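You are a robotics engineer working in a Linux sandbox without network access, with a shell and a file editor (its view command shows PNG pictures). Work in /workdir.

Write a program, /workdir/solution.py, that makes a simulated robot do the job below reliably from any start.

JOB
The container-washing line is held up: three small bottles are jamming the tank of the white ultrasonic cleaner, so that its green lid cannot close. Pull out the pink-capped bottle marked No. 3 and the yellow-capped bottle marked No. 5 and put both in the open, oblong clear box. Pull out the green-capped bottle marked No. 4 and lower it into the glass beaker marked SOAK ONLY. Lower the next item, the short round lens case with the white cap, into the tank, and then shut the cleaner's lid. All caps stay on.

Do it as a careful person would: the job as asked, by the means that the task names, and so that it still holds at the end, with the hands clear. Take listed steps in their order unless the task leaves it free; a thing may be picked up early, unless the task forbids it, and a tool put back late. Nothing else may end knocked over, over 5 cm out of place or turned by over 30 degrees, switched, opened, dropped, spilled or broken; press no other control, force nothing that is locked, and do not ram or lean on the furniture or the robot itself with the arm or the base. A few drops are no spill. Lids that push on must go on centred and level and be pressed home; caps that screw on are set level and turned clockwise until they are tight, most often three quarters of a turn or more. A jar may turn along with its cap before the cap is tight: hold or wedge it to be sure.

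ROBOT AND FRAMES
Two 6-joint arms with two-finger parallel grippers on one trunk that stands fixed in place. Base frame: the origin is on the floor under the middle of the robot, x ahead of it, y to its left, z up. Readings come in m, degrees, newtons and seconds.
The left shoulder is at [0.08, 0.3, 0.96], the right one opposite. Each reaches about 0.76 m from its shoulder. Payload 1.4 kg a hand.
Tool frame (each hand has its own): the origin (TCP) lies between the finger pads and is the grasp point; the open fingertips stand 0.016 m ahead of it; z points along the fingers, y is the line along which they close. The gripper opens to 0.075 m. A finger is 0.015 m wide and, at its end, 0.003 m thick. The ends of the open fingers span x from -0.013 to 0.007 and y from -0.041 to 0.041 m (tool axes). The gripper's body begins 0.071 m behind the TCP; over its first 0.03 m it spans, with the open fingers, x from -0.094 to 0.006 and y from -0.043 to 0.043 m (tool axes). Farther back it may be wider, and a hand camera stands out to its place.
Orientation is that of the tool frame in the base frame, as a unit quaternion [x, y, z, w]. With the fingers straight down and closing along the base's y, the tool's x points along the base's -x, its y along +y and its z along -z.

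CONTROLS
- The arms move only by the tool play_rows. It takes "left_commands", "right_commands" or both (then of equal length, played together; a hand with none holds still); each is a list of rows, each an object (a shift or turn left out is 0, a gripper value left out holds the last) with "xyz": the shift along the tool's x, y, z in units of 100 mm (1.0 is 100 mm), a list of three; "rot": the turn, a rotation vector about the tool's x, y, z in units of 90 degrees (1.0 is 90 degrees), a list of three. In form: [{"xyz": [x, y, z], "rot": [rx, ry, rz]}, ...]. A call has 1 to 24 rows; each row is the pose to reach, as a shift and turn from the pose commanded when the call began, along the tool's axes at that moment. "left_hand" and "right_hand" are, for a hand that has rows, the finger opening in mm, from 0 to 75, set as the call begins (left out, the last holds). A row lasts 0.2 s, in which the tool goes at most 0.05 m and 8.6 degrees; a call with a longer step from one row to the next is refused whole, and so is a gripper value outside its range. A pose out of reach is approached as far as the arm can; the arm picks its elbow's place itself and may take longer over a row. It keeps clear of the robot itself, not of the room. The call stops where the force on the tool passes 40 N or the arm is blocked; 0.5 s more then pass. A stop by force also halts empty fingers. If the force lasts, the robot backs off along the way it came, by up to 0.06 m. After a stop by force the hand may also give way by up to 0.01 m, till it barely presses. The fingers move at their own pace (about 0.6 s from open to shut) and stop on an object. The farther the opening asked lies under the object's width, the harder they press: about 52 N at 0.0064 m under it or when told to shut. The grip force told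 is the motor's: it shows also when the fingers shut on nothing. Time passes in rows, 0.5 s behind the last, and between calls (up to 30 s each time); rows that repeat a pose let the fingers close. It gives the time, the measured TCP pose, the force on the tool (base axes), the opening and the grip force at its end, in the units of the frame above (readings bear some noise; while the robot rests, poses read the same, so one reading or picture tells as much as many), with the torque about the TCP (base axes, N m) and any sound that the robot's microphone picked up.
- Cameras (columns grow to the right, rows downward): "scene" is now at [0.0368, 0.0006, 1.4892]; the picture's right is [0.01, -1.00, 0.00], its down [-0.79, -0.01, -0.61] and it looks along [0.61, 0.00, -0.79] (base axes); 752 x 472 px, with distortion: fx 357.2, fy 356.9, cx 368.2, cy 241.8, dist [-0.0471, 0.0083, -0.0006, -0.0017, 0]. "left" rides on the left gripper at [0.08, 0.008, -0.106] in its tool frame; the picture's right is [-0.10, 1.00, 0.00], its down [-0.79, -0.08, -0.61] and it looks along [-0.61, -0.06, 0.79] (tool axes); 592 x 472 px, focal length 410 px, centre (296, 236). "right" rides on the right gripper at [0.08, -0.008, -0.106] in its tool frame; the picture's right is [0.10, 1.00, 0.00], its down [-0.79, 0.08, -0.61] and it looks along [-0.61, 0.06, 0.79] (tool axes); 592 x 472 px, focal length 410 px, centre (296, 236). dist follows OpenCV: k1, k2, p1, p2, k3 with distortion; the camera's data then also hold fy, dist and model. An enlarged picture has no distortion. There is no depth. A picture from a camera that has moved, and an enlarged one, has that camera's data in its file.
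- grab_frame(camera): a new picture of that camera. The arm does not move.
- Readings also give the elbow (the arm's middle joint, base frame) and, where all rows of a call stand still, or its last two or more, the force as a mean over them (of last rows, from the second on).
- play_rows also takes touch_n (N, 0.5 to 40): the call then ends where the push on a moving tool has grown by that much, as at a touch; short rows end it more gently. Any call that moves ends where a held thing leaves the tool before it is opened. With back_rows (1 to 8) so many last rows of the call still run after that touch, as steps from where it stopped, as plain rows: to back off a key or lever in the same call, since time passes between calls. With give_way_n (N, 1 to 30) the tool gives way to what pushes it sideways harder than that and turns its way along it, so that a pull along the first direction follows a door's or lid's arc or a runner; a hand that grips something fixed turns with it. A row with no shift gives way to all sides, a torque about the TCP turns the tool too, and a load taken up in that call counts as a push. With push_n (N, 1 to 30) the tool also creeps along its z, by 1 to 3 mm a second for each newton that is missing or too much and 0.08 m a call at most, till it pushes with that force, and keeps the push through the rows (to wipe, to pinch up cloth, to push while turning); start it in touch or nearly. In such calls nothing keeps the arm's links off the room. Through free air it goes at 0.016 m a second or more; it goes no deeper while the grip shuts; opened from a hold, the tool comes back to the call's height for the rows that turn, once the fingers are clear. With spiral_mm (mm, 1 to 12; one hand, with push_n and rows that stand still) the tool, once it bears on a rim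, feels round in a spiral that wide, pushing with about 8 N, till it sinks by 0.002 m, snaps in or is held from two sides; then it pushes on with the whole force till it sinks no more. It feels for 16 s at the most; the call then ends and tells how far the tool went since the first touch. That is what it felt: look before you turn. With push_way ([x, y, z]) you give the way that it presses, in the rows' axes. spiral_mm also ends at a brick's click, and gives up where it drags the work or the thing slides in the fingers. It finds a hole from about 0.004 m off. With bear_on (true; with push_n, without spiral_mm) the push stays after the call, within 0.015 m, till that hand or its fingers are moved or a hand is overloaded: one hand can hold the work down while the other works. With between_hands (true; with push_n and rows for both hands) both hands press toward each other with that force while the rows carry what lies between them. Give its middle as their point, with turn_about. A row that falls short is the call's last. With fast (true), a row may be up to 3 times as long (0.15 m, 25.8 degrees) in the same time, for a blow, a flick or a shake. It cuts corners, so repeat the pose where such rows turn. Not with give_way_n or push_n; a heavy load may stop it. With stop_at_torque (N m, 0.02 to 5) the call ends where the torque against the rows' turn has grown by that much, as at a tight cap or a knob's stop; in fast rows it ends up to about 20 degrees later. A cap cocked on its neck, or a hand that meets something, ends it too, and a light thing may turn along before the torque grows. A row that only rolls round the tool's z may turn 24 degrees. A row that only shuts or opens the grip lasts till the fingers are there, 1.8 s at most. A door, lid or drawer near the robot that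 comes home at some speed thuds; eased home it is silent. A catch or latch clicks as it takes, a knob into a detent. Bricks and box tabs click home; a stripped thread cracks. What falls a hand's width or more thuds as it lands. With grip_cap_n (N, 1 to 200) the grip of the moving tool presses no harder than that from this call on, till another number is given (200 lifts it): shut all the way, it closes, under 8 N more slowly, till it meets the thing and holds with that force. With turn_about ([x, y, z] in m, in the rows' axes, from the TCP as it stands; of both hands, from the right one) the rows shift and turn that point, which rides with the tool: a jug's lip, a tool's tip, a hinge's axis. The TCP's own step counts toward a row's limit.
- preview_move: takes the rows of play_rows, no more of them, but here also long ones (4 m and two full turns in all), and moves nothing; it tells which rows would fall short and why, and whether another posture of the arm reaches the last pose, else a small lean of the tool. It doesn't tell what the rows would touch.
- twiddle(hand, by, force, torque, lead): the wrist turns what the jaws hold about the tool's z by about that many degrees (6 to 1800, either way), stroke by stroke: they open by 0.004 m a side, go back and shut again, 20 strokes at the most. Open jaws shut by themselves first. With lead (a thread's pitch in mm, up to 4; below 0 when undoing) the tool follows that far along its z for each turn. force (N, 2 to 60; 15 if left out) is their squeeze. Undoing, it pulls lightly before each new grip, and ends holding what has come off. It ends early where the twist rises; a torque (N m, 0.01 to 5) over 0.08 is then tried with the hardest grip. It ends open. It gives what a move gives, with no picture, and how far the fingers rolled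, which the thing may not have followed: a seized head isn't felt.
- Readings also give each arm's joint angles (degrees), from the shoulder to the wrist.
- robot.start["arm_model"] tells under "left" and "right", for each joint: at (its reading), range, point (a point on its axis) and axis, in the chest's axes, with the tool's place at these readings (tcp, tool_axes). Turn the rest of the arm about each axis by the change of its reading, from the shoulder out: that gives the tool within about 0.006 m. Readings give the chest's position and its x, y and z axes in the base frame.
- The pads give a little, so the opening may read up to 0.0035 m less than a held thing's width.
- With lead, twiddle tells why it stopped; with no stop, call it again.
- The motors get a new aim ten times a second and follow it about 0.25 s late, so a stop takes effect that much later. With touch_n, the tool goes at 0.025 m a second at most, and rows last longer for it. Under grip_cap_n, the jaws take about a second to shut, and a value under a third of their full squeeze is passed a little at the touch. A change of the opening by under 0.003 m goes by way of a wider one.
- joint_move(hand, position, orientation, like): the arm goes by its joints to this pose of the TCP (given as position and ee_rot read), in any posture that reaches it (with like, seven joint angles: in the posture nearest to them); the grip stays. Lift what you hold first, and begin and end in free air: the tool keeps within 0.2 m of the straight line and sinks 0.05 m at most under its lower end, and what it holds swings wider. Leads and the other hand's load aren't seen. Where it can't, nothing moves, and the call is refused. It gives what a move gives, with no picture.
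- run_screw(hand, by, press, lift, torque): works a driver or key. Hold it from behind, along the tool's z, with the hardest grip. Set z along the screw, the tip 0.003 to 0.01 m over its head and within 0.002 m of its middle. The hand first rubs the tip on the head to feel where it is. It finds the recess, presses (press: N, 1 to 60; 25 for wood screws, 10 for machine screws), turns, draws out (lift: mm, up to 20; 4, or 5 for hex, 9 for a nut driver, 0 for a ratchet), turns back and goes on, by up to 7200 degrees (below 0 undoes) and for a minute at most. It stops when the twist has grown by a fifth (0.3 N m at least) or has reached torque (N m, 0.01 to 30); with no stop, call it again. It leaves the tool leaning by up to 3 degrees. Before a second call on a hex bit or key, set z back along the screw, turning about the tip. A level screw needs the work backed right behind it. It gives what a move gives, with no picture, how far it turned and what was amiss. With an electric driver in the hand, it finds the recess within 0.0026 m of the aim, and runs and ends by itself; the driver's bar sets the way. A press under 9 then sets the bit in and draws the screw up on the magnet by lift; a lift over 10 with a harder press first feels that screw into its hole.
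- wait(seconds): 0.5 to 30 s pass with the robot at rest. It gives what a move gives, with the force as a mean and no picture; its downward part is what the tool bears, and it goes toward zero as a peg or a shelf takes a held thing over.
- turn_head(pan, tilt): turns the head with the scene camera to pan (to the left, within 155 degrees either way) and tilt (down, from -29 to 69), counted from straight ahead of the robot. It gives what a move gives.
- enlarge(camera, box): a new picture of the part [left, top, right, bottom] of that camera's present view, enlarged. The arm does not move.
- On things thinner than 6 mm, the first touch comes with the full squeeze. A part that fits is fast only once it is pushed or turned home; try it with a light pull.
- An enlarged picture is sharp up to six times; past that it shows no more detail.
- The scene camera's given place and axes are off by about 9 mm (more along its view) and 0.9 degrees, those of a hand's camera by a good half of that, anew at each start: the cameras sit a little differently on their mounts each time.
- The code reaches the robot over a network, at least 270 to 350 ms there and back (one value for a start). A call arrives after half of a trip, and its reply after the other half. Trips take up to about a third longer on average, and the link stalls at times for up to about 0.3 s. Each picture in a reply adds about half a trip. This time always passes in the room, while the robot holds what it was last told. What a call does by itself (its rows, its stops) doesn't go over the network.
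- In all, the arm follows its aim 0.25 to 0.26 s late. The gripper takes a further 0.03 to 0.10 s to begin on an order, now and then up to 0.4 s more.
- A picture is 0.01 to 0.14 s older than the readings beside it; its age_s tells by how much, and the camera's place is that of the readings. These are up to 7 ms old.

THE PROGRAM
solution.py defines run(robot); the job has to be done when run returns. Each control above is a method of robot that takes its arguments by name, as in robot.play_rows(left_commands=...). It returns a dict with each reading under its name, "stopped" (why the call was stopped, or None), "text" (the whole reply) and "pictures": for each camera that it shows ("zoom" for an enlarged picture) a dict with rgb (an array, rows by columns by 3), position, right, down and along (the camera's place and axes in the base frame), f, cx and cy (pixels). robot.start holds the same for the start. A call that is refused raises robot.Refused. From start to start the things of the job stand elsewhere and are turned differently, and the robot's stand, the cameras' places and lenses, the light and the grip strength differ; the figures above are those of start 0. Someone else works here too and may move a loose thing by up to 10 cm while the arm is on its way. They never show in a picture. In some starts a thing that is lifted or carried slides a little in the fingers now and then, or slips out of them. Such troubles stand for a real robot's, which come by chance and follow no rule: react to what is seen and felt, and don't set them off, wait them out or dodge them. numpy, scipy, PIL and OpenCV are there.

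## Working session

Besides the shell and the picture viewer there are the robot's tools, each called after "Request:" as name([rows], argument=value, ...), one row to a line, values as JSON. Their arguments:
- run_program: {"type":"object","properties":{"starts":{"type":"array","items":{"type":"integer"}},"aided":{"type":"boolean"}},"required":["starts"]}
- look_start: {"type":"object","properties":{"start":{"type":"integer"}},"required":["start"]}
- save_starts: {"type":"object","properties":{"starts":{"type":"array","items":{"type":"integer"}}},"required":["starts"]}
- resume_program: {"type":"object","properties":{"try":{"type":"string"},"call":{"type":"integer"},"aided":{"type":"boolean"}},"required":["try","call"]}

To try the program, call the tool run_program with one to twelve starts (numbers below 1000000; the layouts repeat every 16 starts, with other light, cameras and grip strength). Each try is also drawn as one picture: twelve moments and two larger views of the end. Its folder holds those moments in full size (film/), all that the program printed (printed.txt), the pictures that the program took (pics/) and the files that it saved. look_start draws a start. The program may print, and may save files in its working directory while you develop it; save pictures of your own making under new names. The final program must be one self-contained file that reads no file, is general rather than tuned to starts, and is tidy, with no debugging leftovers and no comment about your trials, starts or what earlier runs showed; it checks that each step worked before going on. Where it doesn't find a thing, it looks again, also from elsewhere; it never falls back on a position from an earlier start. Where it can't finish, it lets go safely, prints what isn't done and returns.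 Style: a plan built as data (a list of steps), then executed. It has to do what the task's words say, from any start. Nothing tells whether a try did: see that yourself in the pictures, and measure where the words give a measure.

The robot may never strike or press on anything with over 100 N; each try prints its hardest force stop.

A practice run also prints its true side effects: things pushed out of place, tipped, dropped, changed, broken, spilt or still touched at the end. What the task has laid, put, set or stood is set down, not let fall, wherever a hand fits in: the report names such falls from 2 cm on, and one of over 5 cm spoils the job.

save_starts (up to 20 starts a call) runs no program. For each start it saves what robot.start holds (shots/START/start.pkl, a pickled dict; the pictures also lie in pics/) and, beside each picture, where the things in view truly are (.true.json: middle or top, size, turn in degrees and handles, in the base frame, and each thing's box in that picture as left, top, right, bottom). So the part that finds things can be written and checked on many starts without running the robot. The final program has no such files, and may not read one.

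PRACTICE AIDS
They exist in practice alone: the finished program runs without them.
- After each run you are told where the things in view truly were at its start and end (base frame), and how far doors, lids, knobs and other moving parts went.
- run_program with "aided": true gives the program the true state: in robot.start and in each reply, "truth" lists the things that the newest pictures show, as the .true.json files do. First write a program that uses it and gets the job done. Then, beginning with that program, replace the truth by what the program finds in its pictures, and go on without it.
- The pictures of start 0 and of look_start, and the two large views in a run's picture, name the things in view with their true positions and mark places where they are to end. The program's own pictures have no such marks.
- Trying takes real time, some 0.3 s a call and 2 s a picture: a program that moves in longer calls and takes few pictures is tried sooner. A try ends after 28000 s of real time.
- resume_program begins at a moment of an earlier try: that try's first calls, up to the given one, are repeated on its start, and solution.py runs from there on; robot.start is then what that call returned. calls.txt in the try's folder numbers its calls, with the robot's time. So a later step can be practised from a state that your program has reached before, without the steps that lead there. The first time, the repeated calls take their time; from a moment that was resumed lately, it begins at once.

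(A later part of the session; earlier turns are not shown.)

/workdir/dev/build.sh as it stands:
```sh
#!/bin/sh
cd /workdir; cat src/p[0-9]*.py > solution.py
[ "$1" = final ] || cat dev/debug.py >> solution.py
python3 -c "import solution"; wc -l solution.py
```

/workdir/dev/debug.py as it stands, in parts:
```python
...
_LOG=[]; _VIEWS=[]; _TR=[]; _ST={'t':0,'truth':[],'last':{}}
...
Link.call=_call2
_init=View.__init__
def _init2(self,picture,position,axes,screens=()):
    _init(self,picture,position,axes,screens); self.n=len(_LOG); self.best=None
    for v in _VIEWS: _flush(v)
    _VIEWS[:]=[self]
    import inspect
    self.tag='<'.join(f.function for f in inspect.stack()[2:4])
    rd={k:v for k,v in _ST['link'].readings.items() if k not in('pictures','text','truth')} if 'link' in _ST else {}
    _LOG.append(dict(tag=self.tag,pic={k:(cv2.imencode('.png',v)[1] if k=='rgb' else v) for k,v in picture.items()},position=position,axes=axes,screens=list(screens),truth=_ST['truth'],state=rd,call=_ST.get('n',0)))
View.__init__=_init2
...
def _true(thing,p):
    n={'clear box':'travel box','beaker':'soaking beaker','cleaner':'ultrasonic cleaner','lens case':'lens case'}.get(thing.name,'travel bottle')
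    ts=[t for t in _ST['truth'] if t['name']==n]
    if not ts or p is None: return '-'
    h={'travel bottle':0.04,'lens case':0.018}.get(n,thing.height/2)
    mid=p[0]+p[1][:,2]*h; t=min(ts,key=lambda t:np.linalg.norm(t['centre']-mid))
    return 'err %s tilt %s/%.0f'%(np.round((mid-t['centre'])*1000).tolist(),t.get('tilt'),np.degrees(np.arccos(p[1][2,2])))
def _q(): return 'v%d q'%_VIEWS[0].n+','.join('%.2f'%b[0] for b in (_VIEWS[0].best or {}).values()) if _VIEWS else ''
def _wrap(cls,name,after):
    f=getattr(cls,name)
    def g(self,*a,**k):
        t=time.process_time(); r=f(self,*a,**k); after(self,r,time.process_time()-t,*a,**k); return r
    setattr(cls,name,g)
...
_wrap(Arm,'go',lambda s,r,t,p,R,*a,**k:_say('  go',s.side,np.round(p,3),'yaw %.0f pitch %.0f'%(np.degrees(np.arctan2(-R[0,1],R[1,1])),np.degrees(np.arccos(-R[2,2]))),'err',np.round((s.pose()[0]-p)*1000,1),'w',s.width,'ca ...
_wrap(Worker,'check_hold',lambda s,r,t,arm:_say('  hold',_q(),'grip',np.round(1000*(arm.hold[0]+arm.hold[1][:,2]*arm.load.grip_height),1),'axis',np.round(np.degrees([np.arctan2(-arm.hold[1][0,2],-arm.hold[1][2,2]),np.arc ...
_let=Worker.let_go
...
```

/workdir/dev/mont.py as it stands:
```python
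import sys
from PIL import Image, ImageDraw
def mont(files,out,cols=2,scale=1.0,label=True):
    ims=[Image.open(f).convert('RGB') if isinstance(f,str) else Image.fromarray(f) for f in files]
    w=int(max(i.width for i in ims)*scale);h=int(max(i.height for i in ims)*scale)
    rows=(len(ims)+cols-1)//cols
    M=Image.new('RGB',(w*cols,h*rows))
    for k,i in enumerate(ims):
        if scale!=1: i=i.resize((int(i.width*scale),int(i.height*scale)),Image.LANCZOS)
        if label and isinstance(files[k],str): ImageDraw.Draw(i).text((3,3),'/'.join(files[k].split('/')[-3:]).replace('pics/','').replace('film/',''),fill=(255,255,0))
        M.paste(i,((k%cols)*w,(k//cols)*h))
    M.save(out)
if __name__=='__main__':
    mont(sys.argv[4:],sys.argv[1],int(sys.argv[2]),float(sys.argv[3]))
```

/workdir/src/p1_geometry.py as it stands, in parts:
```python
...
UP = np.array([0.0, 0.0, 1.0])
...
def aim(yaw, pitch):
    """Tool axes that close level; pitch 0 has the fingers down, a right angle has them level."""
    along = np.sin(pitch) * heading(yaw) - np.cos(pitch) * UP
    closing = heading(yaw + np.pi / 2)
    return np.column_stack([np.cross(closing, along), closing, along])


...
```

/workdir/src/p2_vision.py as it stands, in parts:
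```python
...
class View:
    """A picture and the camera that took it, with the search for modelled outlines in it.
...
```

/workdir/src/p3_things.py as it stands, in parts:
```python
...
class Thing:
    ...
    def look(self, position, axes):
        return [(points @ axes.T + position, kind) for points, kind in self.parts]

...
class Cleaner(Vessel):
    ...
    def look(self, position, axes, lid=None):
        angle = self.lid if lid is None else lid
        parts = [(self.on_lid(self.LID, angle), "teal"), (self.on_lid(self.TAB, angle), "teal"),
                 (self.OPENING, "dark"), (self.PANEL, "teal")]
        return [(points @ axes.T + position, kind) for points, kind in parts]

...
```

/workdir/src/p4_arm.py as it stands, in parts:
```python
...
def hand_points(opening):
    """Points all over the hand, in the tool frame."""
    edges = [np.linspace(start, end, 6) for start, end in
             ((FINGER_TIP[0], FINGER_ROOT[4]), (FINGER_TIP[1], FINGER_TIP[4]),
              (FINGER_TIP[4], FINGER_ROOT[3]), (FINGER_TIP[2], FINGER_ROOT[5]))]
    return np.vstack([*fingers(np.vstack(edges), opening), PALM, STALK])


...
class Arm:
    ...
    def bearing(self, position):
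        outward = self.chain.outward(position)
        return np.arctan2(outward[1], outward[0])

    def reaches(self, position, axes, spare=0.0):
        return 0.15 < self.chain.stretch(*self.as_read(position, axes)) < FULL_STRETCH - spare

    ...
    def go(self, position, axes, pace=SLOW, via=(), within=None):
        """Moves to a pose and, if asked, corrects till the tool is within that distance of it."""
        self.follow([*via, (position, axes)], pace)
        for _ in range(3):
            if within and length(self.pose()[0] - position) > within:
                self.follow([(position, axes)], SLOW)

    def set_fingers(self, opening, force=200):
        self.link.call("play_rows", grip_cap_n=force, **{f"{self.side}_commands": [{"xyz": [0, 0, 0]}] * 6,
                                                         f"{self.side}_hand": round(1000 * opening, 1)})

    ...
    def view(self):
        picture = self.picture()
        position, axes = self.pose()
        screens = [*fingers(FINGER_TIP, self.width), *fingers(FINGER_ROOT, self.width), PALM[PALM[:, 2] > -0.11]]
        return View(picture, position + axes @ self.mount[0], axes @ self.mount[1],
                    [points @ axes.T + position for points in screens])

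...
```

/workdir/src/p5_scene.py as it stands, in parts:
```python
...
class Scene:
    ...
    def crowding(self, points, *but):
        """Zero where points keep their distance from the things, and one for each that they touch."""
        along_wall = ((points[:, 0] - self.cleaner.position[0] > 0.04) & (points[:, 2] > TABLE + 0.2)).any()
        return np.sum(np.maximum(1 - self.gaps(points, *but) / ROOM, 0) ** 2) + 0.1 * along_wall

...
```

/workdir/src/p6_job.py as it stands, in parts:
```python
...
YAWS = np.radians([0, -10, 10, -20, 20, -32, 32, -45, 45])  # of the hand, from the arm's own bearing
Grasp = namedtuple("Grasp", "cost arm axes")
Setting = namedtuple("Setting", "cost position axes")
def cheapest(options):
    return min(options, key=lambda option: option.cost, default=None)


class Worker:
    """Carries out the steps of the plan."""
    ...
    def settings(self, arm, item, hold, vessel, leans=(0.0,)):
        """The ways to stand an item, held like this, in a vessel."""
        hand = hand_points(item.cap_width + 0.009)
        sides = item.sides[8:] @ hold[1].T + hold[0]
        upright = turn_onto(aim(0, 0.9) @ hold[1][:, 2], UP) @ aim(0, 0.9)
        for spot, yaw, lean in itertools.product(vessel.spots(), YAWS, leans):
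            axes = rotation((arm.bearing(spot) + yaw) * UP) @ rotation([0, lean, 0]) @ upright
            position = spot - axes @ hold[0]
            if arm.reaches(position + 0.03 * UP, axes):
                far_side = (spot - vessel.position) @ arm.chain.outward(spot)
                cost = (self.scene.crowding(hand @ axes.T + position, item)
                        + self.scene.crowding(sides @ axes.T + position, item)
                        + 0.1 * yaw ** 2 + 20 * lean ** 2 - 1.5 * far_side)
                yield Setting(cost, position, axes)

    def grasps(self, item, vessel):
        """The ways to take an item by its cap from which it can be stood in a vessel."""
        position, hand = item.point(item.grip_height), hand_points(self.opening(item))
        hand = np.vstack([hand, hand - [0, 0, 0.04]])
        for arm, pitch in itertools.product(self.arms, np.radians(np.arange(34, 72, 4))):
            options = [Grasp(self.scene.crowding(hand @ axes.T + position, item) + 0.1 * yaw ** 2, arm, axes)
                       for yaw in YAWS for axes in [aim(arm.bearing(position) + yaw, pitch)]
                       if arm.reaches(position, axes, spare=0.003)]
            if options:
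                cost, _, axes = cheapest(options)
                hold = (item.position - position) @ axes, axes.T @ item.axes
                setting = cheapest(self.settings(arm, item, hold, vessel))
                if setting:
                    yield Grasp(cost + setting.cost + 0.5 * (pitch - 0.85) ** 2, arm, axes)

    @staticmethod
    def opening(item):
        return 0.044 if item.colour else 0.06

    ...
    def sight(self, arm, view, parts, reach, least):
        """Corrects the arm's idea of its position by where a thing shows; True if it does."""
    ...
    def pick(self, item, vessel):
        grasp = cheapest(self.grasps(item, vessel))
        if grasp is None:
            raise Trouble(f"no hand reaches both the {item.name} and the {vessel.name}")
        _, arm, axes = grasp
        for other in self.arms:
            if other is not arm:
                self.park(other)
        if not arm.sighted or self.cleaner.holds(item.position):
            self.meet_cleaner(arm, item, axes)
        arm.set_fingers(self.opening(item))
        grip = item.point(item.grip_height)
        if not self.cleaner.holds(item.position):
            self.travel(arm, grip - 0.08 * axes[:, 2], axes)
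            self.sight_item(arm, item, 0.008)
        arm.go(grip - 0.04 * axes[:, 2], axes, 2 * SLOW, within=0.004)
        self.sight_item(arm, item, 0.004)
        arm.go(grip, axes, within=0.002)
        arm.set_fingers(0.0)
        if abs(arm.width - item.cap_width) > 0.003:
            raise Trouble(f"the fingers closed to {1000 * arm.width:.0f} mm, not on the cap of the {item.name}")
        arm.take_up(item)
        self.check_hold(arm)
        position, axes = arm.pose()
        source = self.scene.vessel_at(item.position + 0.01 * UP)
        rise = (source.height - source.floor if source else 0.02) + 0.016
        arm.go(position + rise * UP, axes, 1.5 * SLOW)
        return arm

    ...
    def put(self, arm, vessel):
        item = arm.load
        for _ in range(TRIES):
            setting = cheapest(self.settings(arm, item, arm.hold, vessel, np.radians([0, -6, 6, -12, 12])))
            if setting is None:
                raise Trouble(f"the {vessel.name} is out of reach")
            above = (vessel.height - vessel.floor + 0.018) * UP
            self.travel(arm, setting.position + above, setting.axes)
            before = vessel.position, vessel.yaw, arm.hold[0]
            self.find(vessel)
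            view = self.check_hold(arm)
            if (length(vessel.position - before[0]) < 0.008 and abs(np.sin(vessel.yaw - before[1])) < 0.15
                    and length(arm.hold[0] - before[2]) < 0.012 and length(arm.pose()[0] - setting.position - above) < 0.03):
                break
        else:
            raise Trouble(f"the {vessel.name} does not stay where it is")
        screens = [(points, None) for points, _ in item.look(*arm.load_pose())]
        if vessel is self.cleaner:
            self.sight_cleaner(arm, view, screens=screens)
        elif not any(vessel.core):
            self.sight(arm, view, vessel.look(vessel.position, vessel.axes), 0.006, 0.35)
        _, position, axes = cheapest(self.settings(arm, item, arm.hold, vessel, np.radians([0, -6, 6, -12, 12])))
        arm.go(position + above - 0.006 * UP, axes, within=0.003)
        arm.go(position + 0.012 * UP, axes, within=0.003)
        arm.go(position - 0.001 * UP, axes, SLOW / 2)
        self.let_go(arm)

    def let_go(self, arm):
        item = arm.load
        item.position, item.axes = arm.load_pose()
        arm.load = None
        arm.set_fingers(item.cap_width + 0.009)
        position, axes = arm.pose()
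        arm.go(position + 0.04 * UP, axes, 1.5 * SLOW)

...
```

View /tmp/m.png

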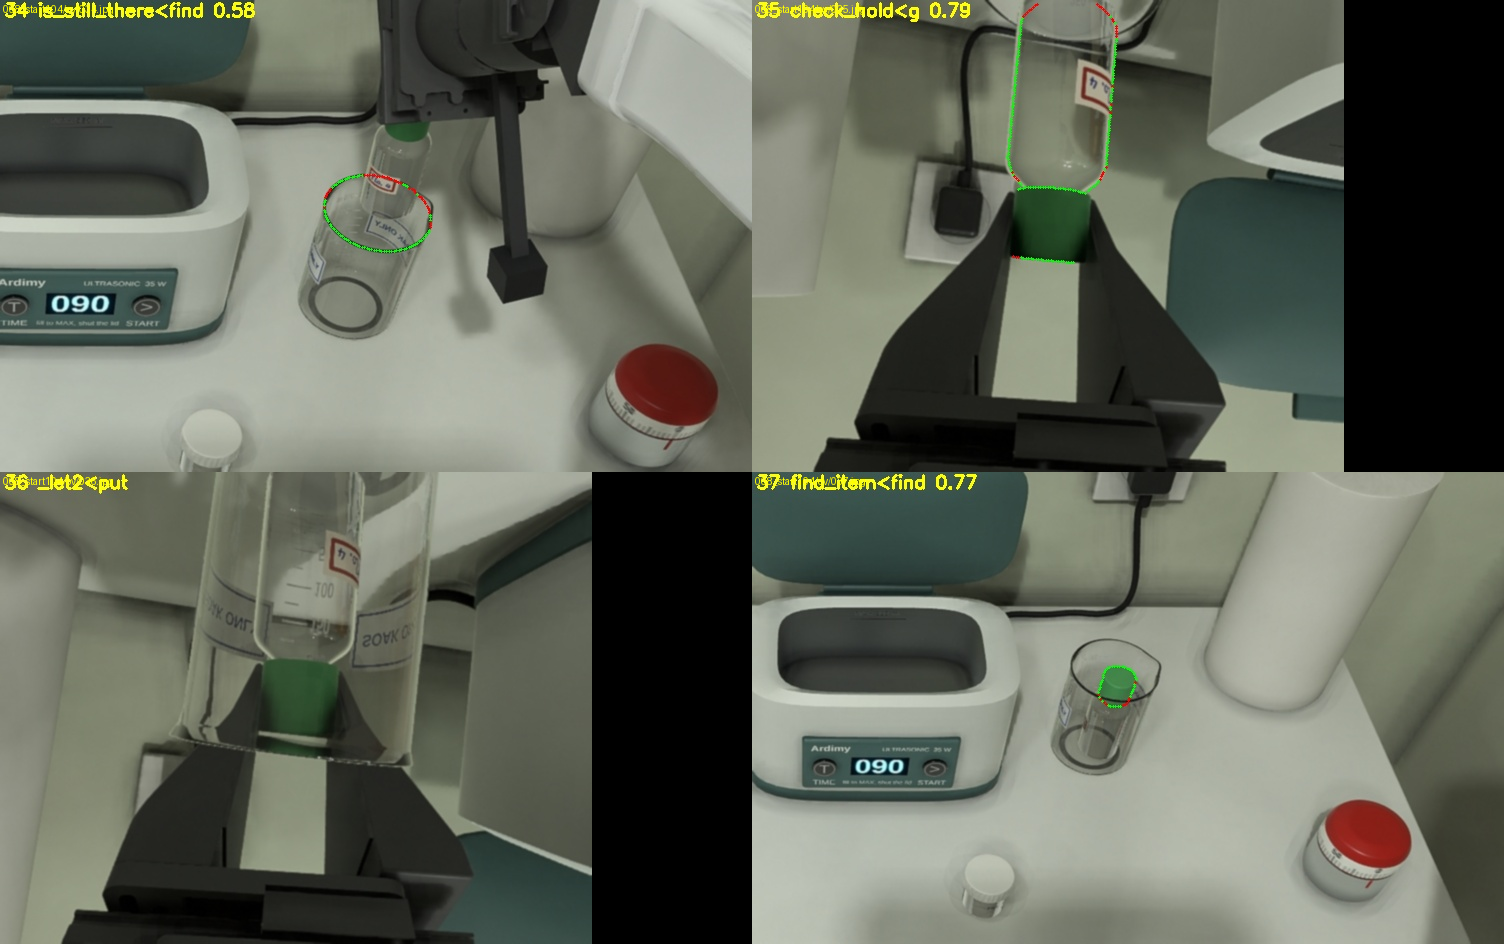

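```bash
cd /workdir; cat dev/data.py; python3 dev/mont.py /tmp/m.png 3 0.8 runs/008_start104/ov/0{16,17,18,25,43,44}.jpg
```

```text
import sys,glob,json; sys.path.insert(0,'/workdir/dev')
from base import *
from mont import mont
def logs(pat='runs/00[46]_*'):
    for d in sorted(glob.glob('/workdir/'+pat)):
        try: L=pickle.load(open(d+'/log.pkl','rb'))
        except Exception: continue
        yield d.split('/')[-1],L
def shots():
    for s in range(16):
        d=pickle.load(open(f'/workdir/shots/{s}/start.pkl','rb'))
        t=json.load(open(glob.glob(f'/workdir/shots/{s}/pics/*scene*.true.json')[0]))['things']
        yield s,d,t
def TT(t,name): return [x for x in t if x['name']==name]
```

View /tmp/m.png

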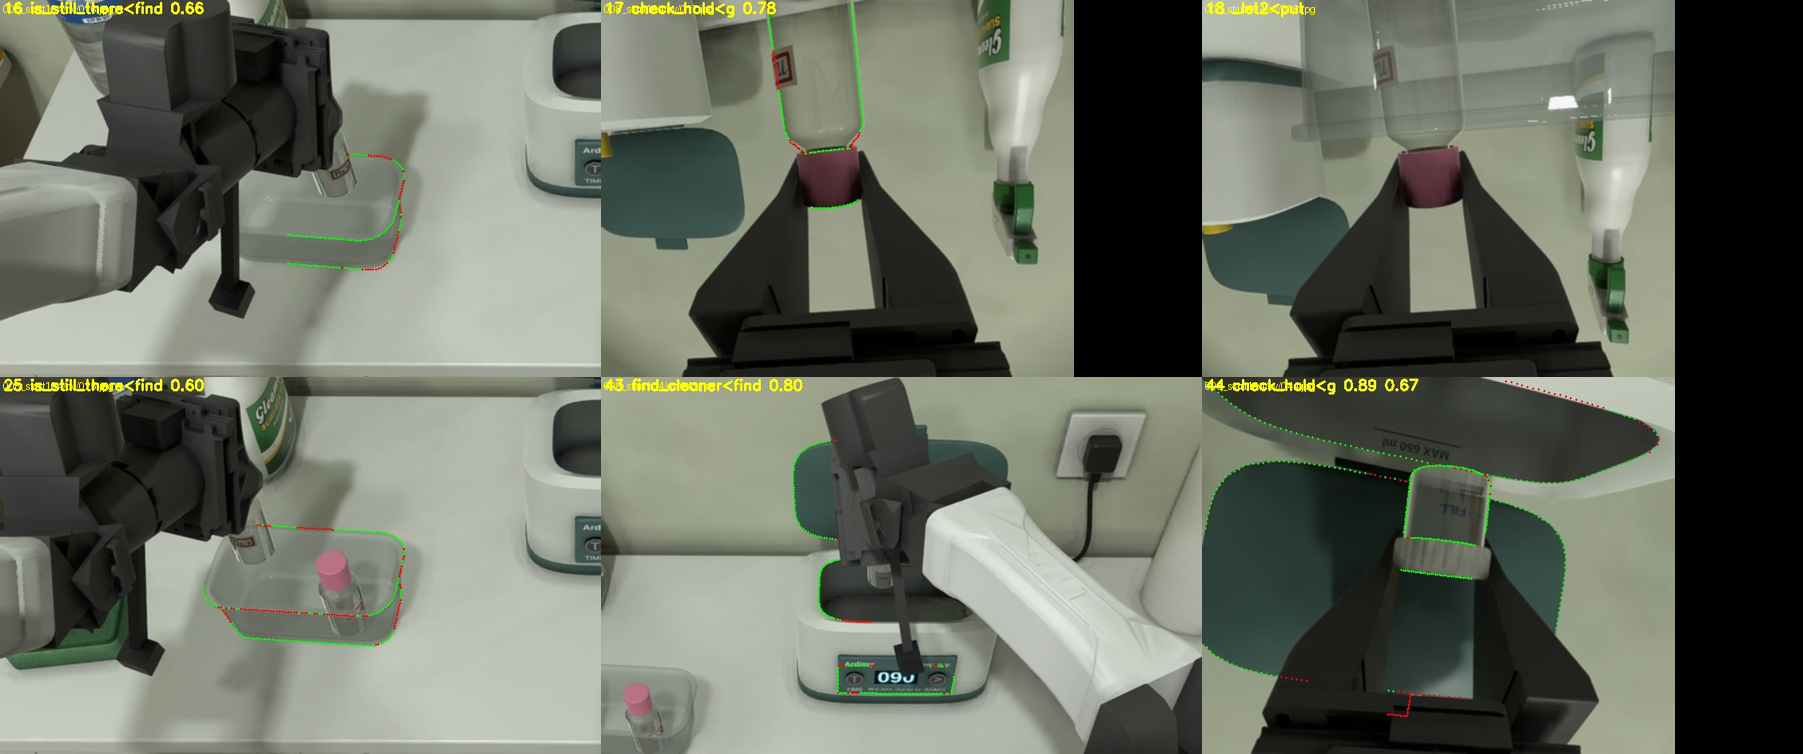

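```bash
cd /workdir; python3 - <<'E'
import re
p='src/p6_job.py'; s=open(p).read()
s=s.replace('''Grasp = namedtuple("Grasp", "cost arm axes")''','''Grasp = namedtuple("Grasp", "cost arm position axes")''')
s=s.replace('''        position, hand = item.point(item.grip_height), hand_points(self.opening(item))
        hand = np.vstack([hand, hand - [0, 0, 0.04]])
        for arm, pitch in itertools.product(self.arms, np.radians(np.arange(34, 72, 4))):
            options = [Grasp(self.scene.crowding(hand @ axes.T + position, item) + 0.1 * yaw ** 2, arm, axes)
                       for yaw in YAWS for axes in [aim(arm.bearing(position) + yaw, pitch)]
                       if arm.reaches(position, axes, spare=0.003)]
            if options:
                cost, _, axes = cheapest(options)
                hold = (item.position - position) @ axes, axes.T @ item.axes
                setting = cheapest(self.settings(arm, item, hold, vessel))
                if setting:
                    yield Grasp(cost + setting.cost + 0.5 * (pitch - 0.85) ** 2, arm, axes)
''','''        hand = hand_points(self.opening(item))
        hand = np.vstack([hand, hand - [0, 0, 0.04]])
        for arm, pitch, shallow in itertools.product(self.arms, np.radians(np.arange(34, 72, 4)), (0, 1)):
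            point = item.point(item.grip_height + 0.003 * shallow)
            options = [Grasp(self.scene.crowding(hand @ axes.T + position, item) + 0.1 * yaw ** 2, arm, position, axes)
                       for yaw in YAWS for axes in [aim(arm.bearing(point) + yaw, pitch)]
                       for position in [point - 0.006 * shallow * axes[:, 2]]
                       if arm.reaches(position, axes, spare=0.003)]
            if options:
                cost, _, position, axes = cheapest(options)
                hold = (item.position - position) @ axes, axes.T @ item.axes
                setting = cheapest(self.settings(arm, item, hold, vessel))
                if setting:
                    yield Grasp(cost + setting.cost + 0.5 * (pitch - 0.85) ** 2 + 0.25 * shallow, arm, position, axes)
''')
s=s.replace("_, arm, axes = grasp","_, arm, grip, axes = grasp")
s=s.replace("        grip = item.point(item.grip_height)\n        if not","        if not")
s=s.replace('''        elif not any(vessel.core):
            self.sight(arm, view, vessel.look(vessel.position, vessel.axes), 0.006, 0.35)
''','')
s=s.replace('''        arm.go(position + 0.012 * UP, axes, within=0.003)
''','''        arm.go(position + above - 0.05 * UP, axes, within=0.003)
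        arm.go(position + 0.012 * UP, axes, within=0.003)
''')
s=s.replace("hand_points(item.cap_width + 0.009)","hand_points(item.cap_width + 0.006)").replace("arm.set_fingers(item.cap_width + 0.009)","arm.set_fingers(item.cap_width + 0.006, force=12)")
open(p,'w').write(s)
p='dev/debug.py'; s=open(p).read()
s=s.replace("np.arccos(p[1][2,2])","np.arccos(np.clip(p[1][2,2],-1,1))")
s=s.replace("_wrap(Worker,'check_hold'","""def _extra(s,r,t,p,R,pace=None,**k):
    if s.load is not None and k.get('within')==0.003: s.view(); _LOG[-1]['tag']='extra'
_wrap(Arm,'go',_extra)
_wrap(Worker,'check_hold'""")
s=s.replace("state=rd,call=_ST.get('n',0))","state=rd,call=_ST.get('n',0),model=_model())")
s=s.replace("_init=View.__init__","""def _model():
    import copy
    w=_ST.get('worker')
    if w is None: return None
    return dict(things={k:(t.position,t.axes,getattr(t,'lid',None)) for k,t in w.things.items()},
        arms={a.side:dict(offset=a.offset,twist=a.twist,mount=a.mount,hold=a.hold,load=a.load and a.load.name,sighted=a.sighted,aimed=a.aimed) for a in w.arms})
_winit=Worker.__init__
def _winit2(self,robot): _winit(self,robot); _ST['worker']=self
Worker.__init__=_winit2
_init=View.__init__""")
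open(p,'w').write(s)
E
dev/build.sh
```

```text
1265 solution.py
```

Request:
run_program(starts=[105,106,107,108,109,110,111,112], aided=true)

```text
start 105: the program ran to its end; ended at 327 s after 165 calls; force stops 0; side effects: none; picture: runs/009_start105/film.png
truly, at the start (base frame, m): travel bottle middle [0.65, 0.038, 0.902], turned -90.0 degrees; travel box middle [0.573, 0.221, 0.83], turned 134.0 degrees; travel bottle middle [0.65, -0.01, 0.902], turned -90.0 degrees; travel bottle middle [0.65, -0.058, 0.902], turned -90.0 degrees; soaking beaker middle [0.597, -0.255, 0.847], turned -172.0 degrees; ultrasonic cleaner middle [0.652, -0.01, 0.859], turned -90.0 degrees; ultrasonic cleaner lid middle [0.717, -0.01, 0.99], turned to 88.0 degrees (shut 0.0, open 105.0); dial middle [0.52, -0.38, 0.848], turned to 0.0 degrees (shut 0.0, open 355.0); kitchen timer middle [0.52, -0.38, 0.817], turned -90.0 degrees; lens case cap middle [0.49, -0.09, 0.833], turned -90.0 degrees; sponge middle [0.52, 0.49, 0.816]; ultrasonic cleaner start key middle [0.582, -0.054, 0.853], slid to -0.0 (shut 0.0, open 0.002); ultrasonic cleaner time key middle [0.582, 0.034, 0.853], slid to -0.0 (shut 0.0, open 0.002); spray bottle trigger middle [0.713, 0.37, 1.025], turned to -0.0 degrees (shut 0.0, open 20.0); travel bottle cap middle [0.65, -0.058, 0.935], turned -90.0 degrees; kitchen roll middle [0.75, -0.38, 0.915], turned -90.0 degrees
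truly, at the end (base frame, m): travel bottle middle [0.588, 0.186, 0.844], turned -23.0 degrees; travel box middle [0.573, 0.221, 0.83], turned 134.0 degrees; travel bottle middle [0.554, 0.224, 0.844], turned -37.0 degrees; soaking beaker middle [0.596, -0.25, 0.847], turned -175.0 degrees; ultrasonic cleaner middle [0.651, -0.01, 0.859], turned -89.0 degrees; ultrasonic cleaner lid middle [0.649, -0.01, 0.924], turned to -0.0 degrees (shut 0.0, open 105.0); dial middle [0.52, -0.38, 0.848], turned to 0.0 degrees (shut 0.0, open 355.0); sponge middle [0.52, 0.49, 0.816]; kitchen timer middle [0.52, -0.38, 0.817], turned -90.0 degrees; travel bottle cap middle [0.554, 0.224, 0.877], turned -37.0 degrees; travel bottle cap middle [0.599, -0.247, 0.877], turned -123.0 degrees; travel bottle cap middle [0.588, 0.186, 0.877], turned -23.0 degrees; spray bottle trigger middle [0.713, 0.37, 1.025], turned to -0.0 degrees (shut 0.0, open 20.0)
truly, parts that move: ultrasonic cleaner lid turns from 0 (shut) to 105 (open) degrees: 88 at the start, -0 to 88 on the way, -0 at the end; dial turns from 0 (shut) to 355 (open) degrees: 0 at the start, 0 to 0 on the way, 0 at the end; ultrasonic cleaner start key slides from 0 (shut) to 2 (open) mm: -0 at the start, -0 to -0 on the way, -0 at the end; ultrasonic cleaner time key slides from 0 (shut) to 2 (open) mm: -0 at the start, -0 to -0 on the way, -0 at the end; spray bottle trigger turns from 0 (shut) to 20 (open) degrees: -0 at the start, -0 to -0 on the way, -0 at the end; top sideboard drawer slides from 0 (shut) to 308 (open) mm: 0 at the start, 0 to 0 on the way, 0 at the end
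The job is done.

start 106: the program ran to its end; ended at 313 s after 153 calls; force stops 0; side effects: none; picture: runs/009_start106/film.png
truly, at the start (base frame, m): travel bottle middle [0.65, 0.038, 0.902], turned -90.0 degrees; travel box middle [0.646, 0.198, 0.83], turned 4.0 degrees; travel bottle middle [0.65, -0.01, 0.902], turned -90.0 degrees; travel bottle middle [0.65, -0.058, 0.902], turned -90.0 degrees; soaking beaker middle [0.474, -0.256, 0.847], turned 56.0 degrees; lens case middle [0.49, -0.09, 0.818], turned -90.0 degrees; ultrasonic cleaner middle [0.652, -0.01, 0.859], turned -90.0 degrees; ultrasonic cleaner lid middle [0.717, -0.01, 0.99], turned to 88.0 degrees (shut 0.0, open 105.0); dial middle [0.52, -0.38, 0.848], turned to 0.0 degrees (shut 0.0, open 355.0); kitchen timer middle [0.52, -0.38, 0.817], turned -90.0 degrees; sponge middle [0.52, 0.49, 0.816]; lens case cap middle [0.49, -0.09, 0.833], turned -90.0 degrees; ultrasonic cleaner start key middle [0.582, -0.054, 0.853], slid to -0.0 (shut 0.0, open 0.002); ultrasonic cleaner time key middle [0.582, 0.034, 0.853], slid to -0.0 (shut 0.0, open 0.002); spray bottle trigger middle [0.713, 0.37, 1.025], turned to -0.0 degrees (shut 0.0, open 20.0); travel bottle cap middle [0.65, -0.058, 0.935], turned -90.0 degrees
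truly, at the end (base frame, m): travel bottle middle [0.662, 0.196, 0.844], turned -19.0 degrees; travel box middle [0.646, 0.198, 0.83], turned 4.0 degrees; travel bottle middle [0.6, 0.19, 0.844], turned -21.0 degrees; travel bottle middle [0.474, -0.254, 0.844], turned -116.0 degrees; soaking beaker middle [0.473, -0.255, 0.847], turned 56.0 degrees; ultrasonic cleaner middle [0.652, -0.01, 0.859], turned -90.0 degrees; ultrasonic cleaner lid middle [0.65, -0.01, 0.924], turned to -0.0 degrees (shut 0.0, open 105.0); dial middle [0.52, -0.38, 0.848], turned to 0.0 degrees (shut 0.0, open 355.0); travel bottle cap middle [0.474, -0.254, 0.877], turned -116.0 degrees; kitchen timer middle [0.52, -0.38, 0.817], turned -90.0 degrees; sponge middle [0.52, 0.49, 0.816]; travel bottle cap middle [0.6, 0.19, 0.877], turned -21.0 degrees; spray bottle trigger middle [0.713, 0.37, 1.025], turned to -0.0 degrees (shut 0.0, open 20.0)
truly, parts that move: ultrasonic cleaner lid turns from 0 (shut) to 105 (open) degrees: 88 at the start, -0 to 88 on the way, -0 at the end; dial turns from 0 (shut) to 355 (open) degrees: 0 at the start, 0 to 0 on the way, 0 at the end; ultrasonic cleaner start key slides from 0 (shut) to 2 (open) mm: -0 at the start, -0 to -0 on the way, -0 at the end; ultrasonic cleaner time key slides from 0 (shut) to 2 (open) mm: -0 at the start, -0 to -0 on the way, -0 at the end; spray bottle trigger turns from 0 (shut) to 20 (open) degrees: -0 at the start, -0 to -0 on the way, -0 at the end; top sideboard drawer slides from 0 (shut) to 308 (open) mm: 0 at the start, 0 to 0 on the way, 0 at the end
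The job is done.

start 107: the program ran to its end; ended at 333 s after 165 calls; force stops 0; side effects: none; picture: runs/009_start107/film.png
truly, at the start (base frame, m): travel bottle middle [0.65, 0.038, 0.902], turned -90.0 degrees; travel box middle [0.689, 0.256, 0.83], turned 169.0 degrees; travel bottle middle [0.65, -0.01, 0.902], turned -90.0 degrees; travel bottle middle [0.65, -0.058, 0.902], turned -90.0 degrees; soaking beaker middle [0.482, -0.194, 0.847], turned -145.0 degrees; lens case middle [0.49, -0.09, 0.818], turned -90.0 degrees; ultrasonic cleaner middle [0.652, -0.01, 0.859], turned -90.0 degrees; ultrasonic cleaner lid middle [0.717, -0.01, 0.99], turned to 88.0 degrees (shut 0.0, open 105.0); dial middle [0.52, -0.38, 0.848], turned to 0.0 degrees (shut 0.0, open 355.0); kitchen timer middle [0.52, -0.38, 0.817], turned -90.0 degrees; lens case cap middle [0.49, -0.09, 0.833], turned -90.0 degrees; sponge middle [0.52, 0.49, 0.816]; ultrasonic cleaner start key middle [0.582, -0.054, 0.853], slid to -0.0 (shut 0.0, open 0.002); ultrasonic cleaner time key middle [0.582, 0.034, 0.853], slid to -0.0 (shut 0.0, open 0.002); spray bottle trigger middle [0.713, 0.37, 1.025], turned to -0.0 degrees (shut 0.0, open 20.0); travel bottle cap middle [0.65, -0.058, 0.935], turned -90.0 degrees
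truly, at the end (base frame, m): travel bottle middle [0.707, 0.24, 0.844], turned -15.0 degrees; travel box middle [0.689, 0.256, 0.83], turned 169.0 degrees; travel bottle middle [0.639, 0.256, 0.844], turned -33.0 degrees; travel bottle middle [0.486, -0.195, 0.844], turned -109.0 degrees; soaking beaker middle [0.483, -0.193, 0.847], turned -145.0 degrees; ultrasonic cleaner middle [0.652, -0.01, 0.859], turned -90.0 degrees; ultrasonic cleaner lid middle [0.65, -0.01, 0.924], turned to -0.0 degrees (shut 0.0, open 105.0); dial middle [0.52, -0.38, 0.848], turned to 0.0 degrees (shut 0.0, open 355.0); kitchen timer middle [0.52, -0.38, 0.817], turned -90.0 degrees; sponge middle [0.52, 0.49, 0.816]; travel bottle cap middle [0.486, -0.195, 0.877], turned -109.0 degrees; travel bottle cap middle [0.639, 0.256, 0.877], turned -33.0 degrees; spray bottle trigger middle [0.713, 0.37, 1.025], turned to -0.0 degrees (shut 0.0, open 20.0)
truly, parts that move: ultrasonic cleaner lid turns from 0 (shut) to 105 (open) degrees: 88 at the start, -0 to 88 on the way, -0 at the end; dial turns from 0 (shut) to 355 (open) degrees: 0 at the start, 0 to 0 on the way, 0 at the end; ultrasonic cleaner start key slides from 0 (shut) to 2 (open) mm: -0 at the start, -0 to -0 on the way, -0 at the end; ultrasonic cleaner time key slides from 0 (shut) to 2 (open) mm: -0 at the start, -0 to -0 on the way, -0 at the end; spray bottle trigger turns from 0 (shut) to 20 (open) degrees: -0 at the start, -0 to -0 on the way, -0 at the end; top sideboard drawer slides from 0 (shut) to 308 (open) mm: 0 at the start, 0 to 0 on the way, 0 at the end
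The job is done.

start 108: the program ran to its end; ended at 316 s after 151 calls; force stops 0; side effects: none; picture: runs/009_start108/film.png
truly, at the start (base frame, m): travel bottle middle [0.65, 0.038, 0.902], turned -90.0 degrees; travel box middle [0.604, 0.274, 0.83], turned 73.0 degrees; travel bottle middle [0.65, -0.01, 0.902], turned -90.0 degrees; travel bottle middle [0.65, -0.058, 0.902], turned -90.0 degrees; soaking beaker middle [0.516, -0.265, 0.847], turned -61.0 degrees; ultrasonic cleaner middle [0.652, -0.01, 0.859], turned -90.0 degrees; ultrasonic cleaner lid middle [0.717, -0.01, 0.99], turned to 88.0 degrees (shut 0.0, open 105.0); dial middle [0.52, -0.38, 0.848], turned to 0.0 degrees (shut 0.0, open 355.0); kitchen timer middle [0.52, -0.38, 0.817], turned -90.0 degrees; lens case cap middle [0.49, -0.09, 0.833], turned -90.0 degrees; sponge middle [0.52, 0.49, 0.816]; ultrasonic cleaner start key middle [0.582, -0.054, 0.853], slid to -0.0 (shut 0.0, open 0.002); ultrasonic cleaner time key middle [0.582, 0.034, 0.853], slid to -0.0 (shut 0.0, open 0.002); spray bottle trigger middle [0.713, 0.37, 1.025], turned to -0.0 degrees (shut 0.0, open 20.0); travel bottle cap middle [0.65, -0.058, 0.935], turned -90.0 degrees; spray bottle middle [0.75, 0.37, 0.935], turned 0.0 degrees
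truly, at the end (base frame, m): travel bottle middle [0.61, 0.297, 0.844], turned -32.0 degrees; travel box middle [0.604, 0.274, 0.83], turned 73.0 degrees; travel bottle middle [0.592, 0.237, 0.844], turned -37.0 degrees; soaking beaker middle [0.514, -0.263, 0.847], turned -60.0 degrees; ultrasonic cleaner middle [0.652, -0.01, 0.859], turned -90.0 degrees; ultrasonic cleaner lid middle [0.65, -0.01, 0.924], turned to -0.0 degrees (shut 0.0, open 105.0); dial middle [0.52, -0.38, 0.848], turned to 0.0 degrees (shut 0.0, open 355.0); travel bottle cap middle [0.512, -0.26, 0.877], turned -139.0 degrees; kitchen timer middle [0.52, -0.38, 0.817], turned -90.0 degrees; sponge middle [0.52, 0.49, 0.816]; travel bottle cap middle [0.61, 0.297, 0.877], turned -32.0 degrees; travel bottle cap middle [0.592, 0.237, 0.877], turned -37.0 degrees; spray bottle trigger middle [0.713, 0.37, 1.025], turned to -0.0 degrees (shut 0.0, open 20.0)
truly, parts that move: ultrasonic cleaner lid turns from 0 (shut) to 105 (open) degrees: 88 at the start, 0 to 88 on the way, -0 at the end; dial turns from 0 (shut) to 355 (open) degrees: 0 at the start, 0 to 0 on the way, 0 at the end; ultrasonic cleaner start key slides from 0 (shut) to 2 (open) mm: -0 at the start, -0 to -0 on the way, -0 at the end; ultrasonic cleaner time key slides from 0 (shut) to 2 (open) mm: -0 at the start, -0 to -0 on the way, -0 at the end; spray bottle trigger turns from 0 (shut) to 20 (open) degrees: -0 at the start, -0 to -0 on the way, -0 at the end; top sideboard drawer slides from 0 (shut) to 308 (open) mm: 0 at the start, 0 to 0 on the way, 0 at the end
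The job is done.

start 109: the program ran to its end; ended at 321 s after 165 calls; force stops 0; side effects: none; picture: runs/009_start109/film.png
truly, at the start (base frame, m): travel bottle middle [0.65, -0.012, 0.902], turned -90.0 degrees; travel box middle [0.634, 0.164, 0.83], turned -97.0 degrees; travel bottle middle [0.65, -0.06, 0.902], turned -90.0 degrees; travel bottle middle [0.65, -0.108, 0.902], turned -90.0 degrees; soaking beaker middle [0.464, -0.223, 0.847], turned 39.0 degrees; lens case middle [0.49, -0.14, 0.818], turned -90.0 degrees; ultrasonic cleaner middle [0.652, -0.06, 0.859], turned -90.0 degrees; ultrasonic cleaner lid middle [0.717, -0.06, 0.99], turned to 88.0 degrees (shut 0.0, open 105.0); dial middle [0.52, -0.43, 0.848], turned to 0.0 degrees (shut 0.0, open 355.0); kitchen timer middle [0.52, -0.43, 0.817], turned -90.0 degrees; lens case cap middle [0.49, -0.14, 0.833], turned -90.0 degrees; sponge middle [0.52, 0.44, 0.816]; ultrasonic cleaner start key middle [0.582, -0.104, 0.853], slid to -0.0 (shut 0.0, open 0.002); travel bottle cap middle [0.65, -0.108, 0.935], turned -90.0 degrees; ultrasonic cleaner time key middle [0.582, -0.016, 0.853], slid to -0.0 (shut 0.0, open 0.002); spray bottle trigger middle [0.713, 0.32, 1.025], turned to -0.0 degrees (shut 0.0, open 20.0)
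truly, at the end (base frame, m): travel bottle middle [0.618, 0.137, 0.844], turned -48.0 degrees; travel box middle [0.634, 0.164, 0.83], turned -97.0 degrees; travel bottle middle [0.626, 0.193, 0.844], turned -37.0 degrees; travel bottle middle [0.468, -0.218, 0.844], turned -116.0 degrees; soaking beaker middle [0.457, -0.219, 0.847], turned 39.0 degrees; ultrasonic cleaner middle [0.651, -0.06, 0.859], turned -90.0 degrees; ultrasonic cleaner lid middle [0.65, -0.06, 0.924], turned to -0.0 degrees (shut 0.0, open 105.0); dial middle [0.52, -0.43, 0.848], turned to 0.0 degrees (shut 0.0, open 355.0); travel bottle cap middle [0.468, -0.218, 0.877], turned -116.0 degrees; sponge middle [0.52, 0.44, 0.816]; kitchen timer middle [0.52, -0.43, 0.817], turned -90.0 degrees; travel bottle cap middle [0.626, 0.193, 0.877], turned -37.0 degrees
truly, parts that move: ultrasonic cleaner lid turns from 0 (shut) to 105 (open) degrees: 88 at the start, -0 to 88 on the way, -0 at the end; dial turns from 0 (shut) to 355 (open) degrees: 0 at the start, 0 to 0 on the way, 0 at the end; ultrasonic cleaner start key slides from 0 (shut) to 2 (open) mm: -0 at the start, -0 to -0 on the way, -0 at the end; ultrasonic cleaner time key slides from 0 (shut) to 2 (open) mm: -0 at the start, -0 to -0 on the way, -0 at the end; spray bottle trigger turns from 0 (shut) to 20 (open) degrees: -0 at the start, -0 to -0 on the way, -0 at the end; top sideboard drawer slides from 0 (shut) to 308 (open) mm: 0 at the start, 0 to 0 on the way, 0 at the end
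The job is done.

start 110: the program ran to its end; ended at 331 s after 162 calls; force stops 0; side effects: none; picture: runs/009_start110/film.png
truly, at the start (base frame, m): travel bottle middle [0.65, 0.038, 0.902], turned -90.0 degrees; travel box middle [0.525, 0.196, 0.83], turned -150.0 degrees; travel bottle middle [0.65, -0.01, 0.902], turned -90.0 degrees; travel bottle middle [0.65, -0.058, 0.902], turned -90.0 degrees; soaking beaker middle [0.62, -0.34, 0.847], turned 104.0 degrees; ultrasonic cleaner middle [0.652, -0.01, 0.859], turned -90.0 degrees; ultrasonic cleaner lid middle [0.717, -0.01, 0.99], turned to 88.0 degrees (shut 0.0, open 105.0); dial middle [0.52, -0.38, 0.848], turned to 0.0 degrees (shut 0.0, open 355.0); kitchen timer middle [0.52, -0.38, 0.817], turned -90.0 degrees; lens case cap middle [0.49, -0.09, 0.833], turned -90.0 degrees; sponge middle [0.52, 0.49, 0.816]; ultrasonic cleaner start key middle [0.582, -0.054, 0.853], slid to -0.0 (shut 0.0, open 0.002); ultrasonic cleaner time key middle [0.582, 0.034, 0.853], slid to -0.0 (shut 0.0, open 0.002); spray bottle trigger middle [0.713, 0.37, 1.025], turned to -0.0 degrees (shut 0.0, open 20.0); travel bottle cap middle [0.65, -0.058, 0.935], turned -90.0 degrees; spray bottle middle [0.75, 0.37, 0.935], turned 0.0 degrees
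truly, at the end (base frame, m): travel bottle middle [0.545, 0.217, 0.844], turned -51.0 degrees; travel box middle [0.525, 0.196, 0.83], turned -150.0 degrees; travel bottle middle [0.493, 0.185, 0.844], turned -66.0 degrees; soaking beaker middle [0.618, -0.336, 0.847], turned 102.0 degrees; lens case middle [0.649, -0.008, 0.88], turned -114.0 degrees; ultrasonic cleaner middle [0.652, -0.01, 0.859], turned -90.0 degrees; ultrasonic cleaner lid middle [0.65, -0.01, 0.924], turned to -0.0 degrees (shut 0.0, open 105.0); dial middle [0.52, -0.38, 0.848], turned to 0.0 degrees (shut 0.0, open 355.0); kitchen timer middle [0.52, -0.38, 0.817], turned -90.0 degrees; sponge middle [0.52, 0.49, 0.816]; travel bottle cap middle [0.493, 0.185, 0.877], turned -66.0 degrees; travel bottle cap middle [0.545, 0.217, 0.877], turned -51.0 degrees; travel bottle cap middle [0.617, -0.331, 0.877], turned -128.0 degrees; spray bottle trigger middle [0.713, 0.37, 1.025], turned to -0.0 degrees (shut 0.0, open 20.0)
truly, parts that move: ultrasonic cleaner lid turns from 0 (shut) to 105 (open) degrees: 88 at the start, -0 to 88 on the way, -0 at the end; dial turns from 0 (shut) to 355 (open) degrees: 0 at the start, 0 to 0 on the way, 0 at the end; ultrasonic cleaner start key slides from 0 (shut) to 2 (open) mm: -0 at the start, -0 to -0 on the way, -0 at the end; ultrasonic cleaner time key slides from 0 (shut) to 2 (open) mm: -0 at the start, -0 to -0 on the way, -0 at the end; spray bottle trigger turns from 0 (shut) to 20 (open) degrees: -0 at the start, -0 to -0 on the way, -0 at the end; top sideboard drawer slides from 0 (shut) to 308 (open) mm: 0 at the start, 0 to 0 on the way, 0 at the end
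The job is done.

start 111: the program ran to its end; ended at 360 s after 176 calls; force stops 0; side effects: none; picture: runs/009_start111/film.png
truly, at the start (base frame, m): travel bottle middle [0.65, 0.088, 0.902], turned -90.0 degrees; travel box middle [0.487, 0.395, 0.83], turned -173.0 degrees; travel bottle middle [0.65, 0.04, 0.902], turned -90.0 degrees; travel bottle middle [0.65, -0.008, 0.902], turned -90.0 degrees; soaking beaker middle [0.496, -0.182, 0.847], turned -104.0 degrees; lens case middle [0.49, -0.04, 0.818], turned -90.0 degrees; ultrasonic cleaner middle [0.652, 0.04, 0.859], turned -90.0 degrees; ultrasonic cleaner lid middle [0.717, 0.04, 0.99], turned to 88.0 degrees (shut 0.0, open 105.0); dial middle [0.52, -0.33, 0.848], turned to 0.0 degrees (shut 0.0, open 355.0); kitchen timer middle [0.52, -0.33, 0.817], turned -90.0 degrees; sponge middle [0.52, 0.54, 0.816]; ultrasonic cleaner time key middle [0.582, 0.084, 0.853], slid to -0.0 (shut 0.0, open 0.002); lens case cap middle [0.49, -0.04, 0.833], turned -90.0 degrees; travel bottle cap middle [0.65, 0.088, 0.935], turned -90.0 degrees; ultrasonic cleaner start key middle [0.582, -0.004, 0.853], slid to -0.0 (shut 0.0, open 0.002); kitchen roll middle [0.75, -0.33, 0.915], turned -90.0 degrees
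truly, at the end (base frame, m): travel bottle middle [0.513, 0.394, 0.844], turned -16.0 degrees; travel box middle [0.487, 0.395, 0.83], turned -173.0 degrees; travel bottle middle [0.458, 0.383, 0.844], turned -20.0 degrees; travel bottle middle [0.509, -0.181, 0.844], turned -125.0 degrees; soaking beaker middle [0.506, -0.179, 0.847], turned -103.0 degrees; ultrasonic cleaner middle [0.651, 0.039, 0.859], turned -91.0 degrees; ultrasonic cleaner lid middle [0.649, 0.039, 0.924], turned to -0.0 degrees (shut 0.0, open 105.0); travel bottle cap middle [0.458, 0.383, 0.877], turned -20.0 degrees; travel bottle cap middle [0.513, 0.394, 0.877], turned -16.0 degrees; dial middle [0.52, -0.33, 0.848], turned to 0.0 degrees (shut 0.0, open 355.0); kitchen timer middle [0.52, -0.33, 0.817], turned -90.0 degrees; sponge middle [0.52, 0.54, 0.816]; travel bottle cap middle [0.509, -0.181, 0.877], turned -125.0 degrees
truly, parts that move: ultrasonic cleaner lid turns from 0 (shut) to 105 (open) degrees: 88 at the start, -0 to 88 on the way, -0 at the end; dial turns from 0 (shut) to 355 (open) degrees: 0 at the start, 0 to 0 on the way, 0 at the end; ultrasonic cleaner time key slides from 0 (shut) to 2 (open) mm: -0 at the start, -0 to -0 on the way, -0 at the end; ultrasonic cleaner start key slides from 0 (shut) to 2 (open) mm: -0 at the start, -0 to -0 on the way, -0 at the end; spray bottle trigger turns from 0 (shut) to 20 (open) degrees: -0 at the start, -0 to -0 on the way, -0 at the end; top sideboard drawer slides from 0 (shut) to 308 (open) mm: 0 at the start, 0 to 0 on the way, 0 at the end
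The job is done.

start 112: the program ran to its end; ended at 322 s after 162 calls; force stops 0; side effects: none; picture: runs/009_start112/film.png
truly, at the start (base frame, m): travel bottle middle [0.6, 0.088, 0.902], turned -90.0 degrees; travel box middle [0.493, 0.336, 0.83], turned 35.0 degrees; travel bottle middle [0.6, 0.04, 0.902], turned -90.0 degrees; travel bottle middle [0.6, -0.008, 0.902], turned -90.0 degrees; soaking beaker middle [0.588, -0.207, 0.847], turned 70.0 degrees; ultrasonic cleaner middle [0.602, 0.04, 0.859], turned -90.0 degrees; ultrasonic cleaner lid middle [0.667, 0.04, 0.99], turned to 88.0 degrees (shut 0.0, open 105.0); dial middle [0.47, -0.33, 0.848], turned to 0.0 degrees (shut 0.0, open 355.0); kitchen timer middle [0.47, -0.33, 0.817], turned -90.0 degrees; ultrasonic cleaner time key middle [0.532, 0.084, 0.853], slid to -0.0 (shut 0.0, open 0.002); sponge middle [0.47, 0.54, 0.816]; lens case cap middle [0.44, -0.04, 0.833], turned -90.0 degrees; travel bottle cap middle [0.6, 0.088, 0.935], turned -90.0 degrees; kitchen roll middle [0.7, -0.33, 0.915], turned -90.0 degrees; spray bottle trigger middle [0.663, 0.42, 1.025], turned to -0.0 degrees (shut 0.0, open 20.0); ultrasonic cleaner start key middle [0.532, -0.004, 0.853], slid to -0.0 (shut 0.0, open 0.002)
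truly, at the end (base frame, m): travel bottle middle [0.515, 0.35, 0.844], turned -26.0 degrees; travel box middle [0.493, 0.336, 0.83], turned 35.0 degrees; travel bottle middle [0.457, 0.312, 0.844], turned -16.0 degrees; travel bottle middle [0.592, -0.201, 0.844], turned -109.0 degrees; soaking beaker middle [0.585, -0.205, 0.847], turned 69.0 degrees; ultrasonic cleaner middle [0.602, 0.04, 0.859], turned -90.0 degrees; ultrasonic cleaner lid middle [0.6, 0.04, 0.924], turned to -0.0 degrees (shut 0.0, open 105.0); travel bottle cap middle [0.457, 0.312, 0.877], turned -16.0 degrees; travel bottle cap middle [0.515, 0.35, 0.877], turned -26.0 degrees; dial middle [0.47, -0.33, 0.848], turned to 0.0 degrees (shut 0.0, open 355.0); kitchen timer middle [0.47, -0.33, 0.817], turned -90.0 degrees; sponge middle [0.47, 0.54, 0.816]; spray bottle trigger middle [0.663, 0.42, 1.025], turned to -0.0 degrees (shut 0.0, open 20.0); travel bottle cap middle [0.592, -0.201, 0.877], turned -109.0 degrees; ultrasonic cleaner time key middle [0.532, 0.084, 0.853], slid to -0.0 (shut 0.0, open 0.002); spray bottle middle [0.7, 0.42, 0.935], turned 0.0 degrees
truly, parts that move: ultrasonic cleaner lid turns from 0 (shut) to 105 (open) degrees: 88 at the start, -0 to 88 on the way, -0 at the end; dial turns from 0 (shut) to 355 (open) degrees: 0 at the start, 0 to 0 on the way, 0 at the end; ultrasonic cleaner time key slides from 0 (shut) to 2 (open) mm: -0 at the start, -0 to -0 on the way, -0 at the end; spray bottle trigger turns from 0 (shut) to 20 (open) degrees: -0 at the start, -0 to -0 on the way, -0 at the end; ultrasonic cleaner start key slides from 0 (shut) to 2 (open) mm: -0 at the start, -0 to -0 on the way, -0 at the end; top sideboard drawer slides from 0 (shut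) to 308 (open) mm: 0 at the start, 0 to 0 on the way, 0 at the end
The job is done.
```

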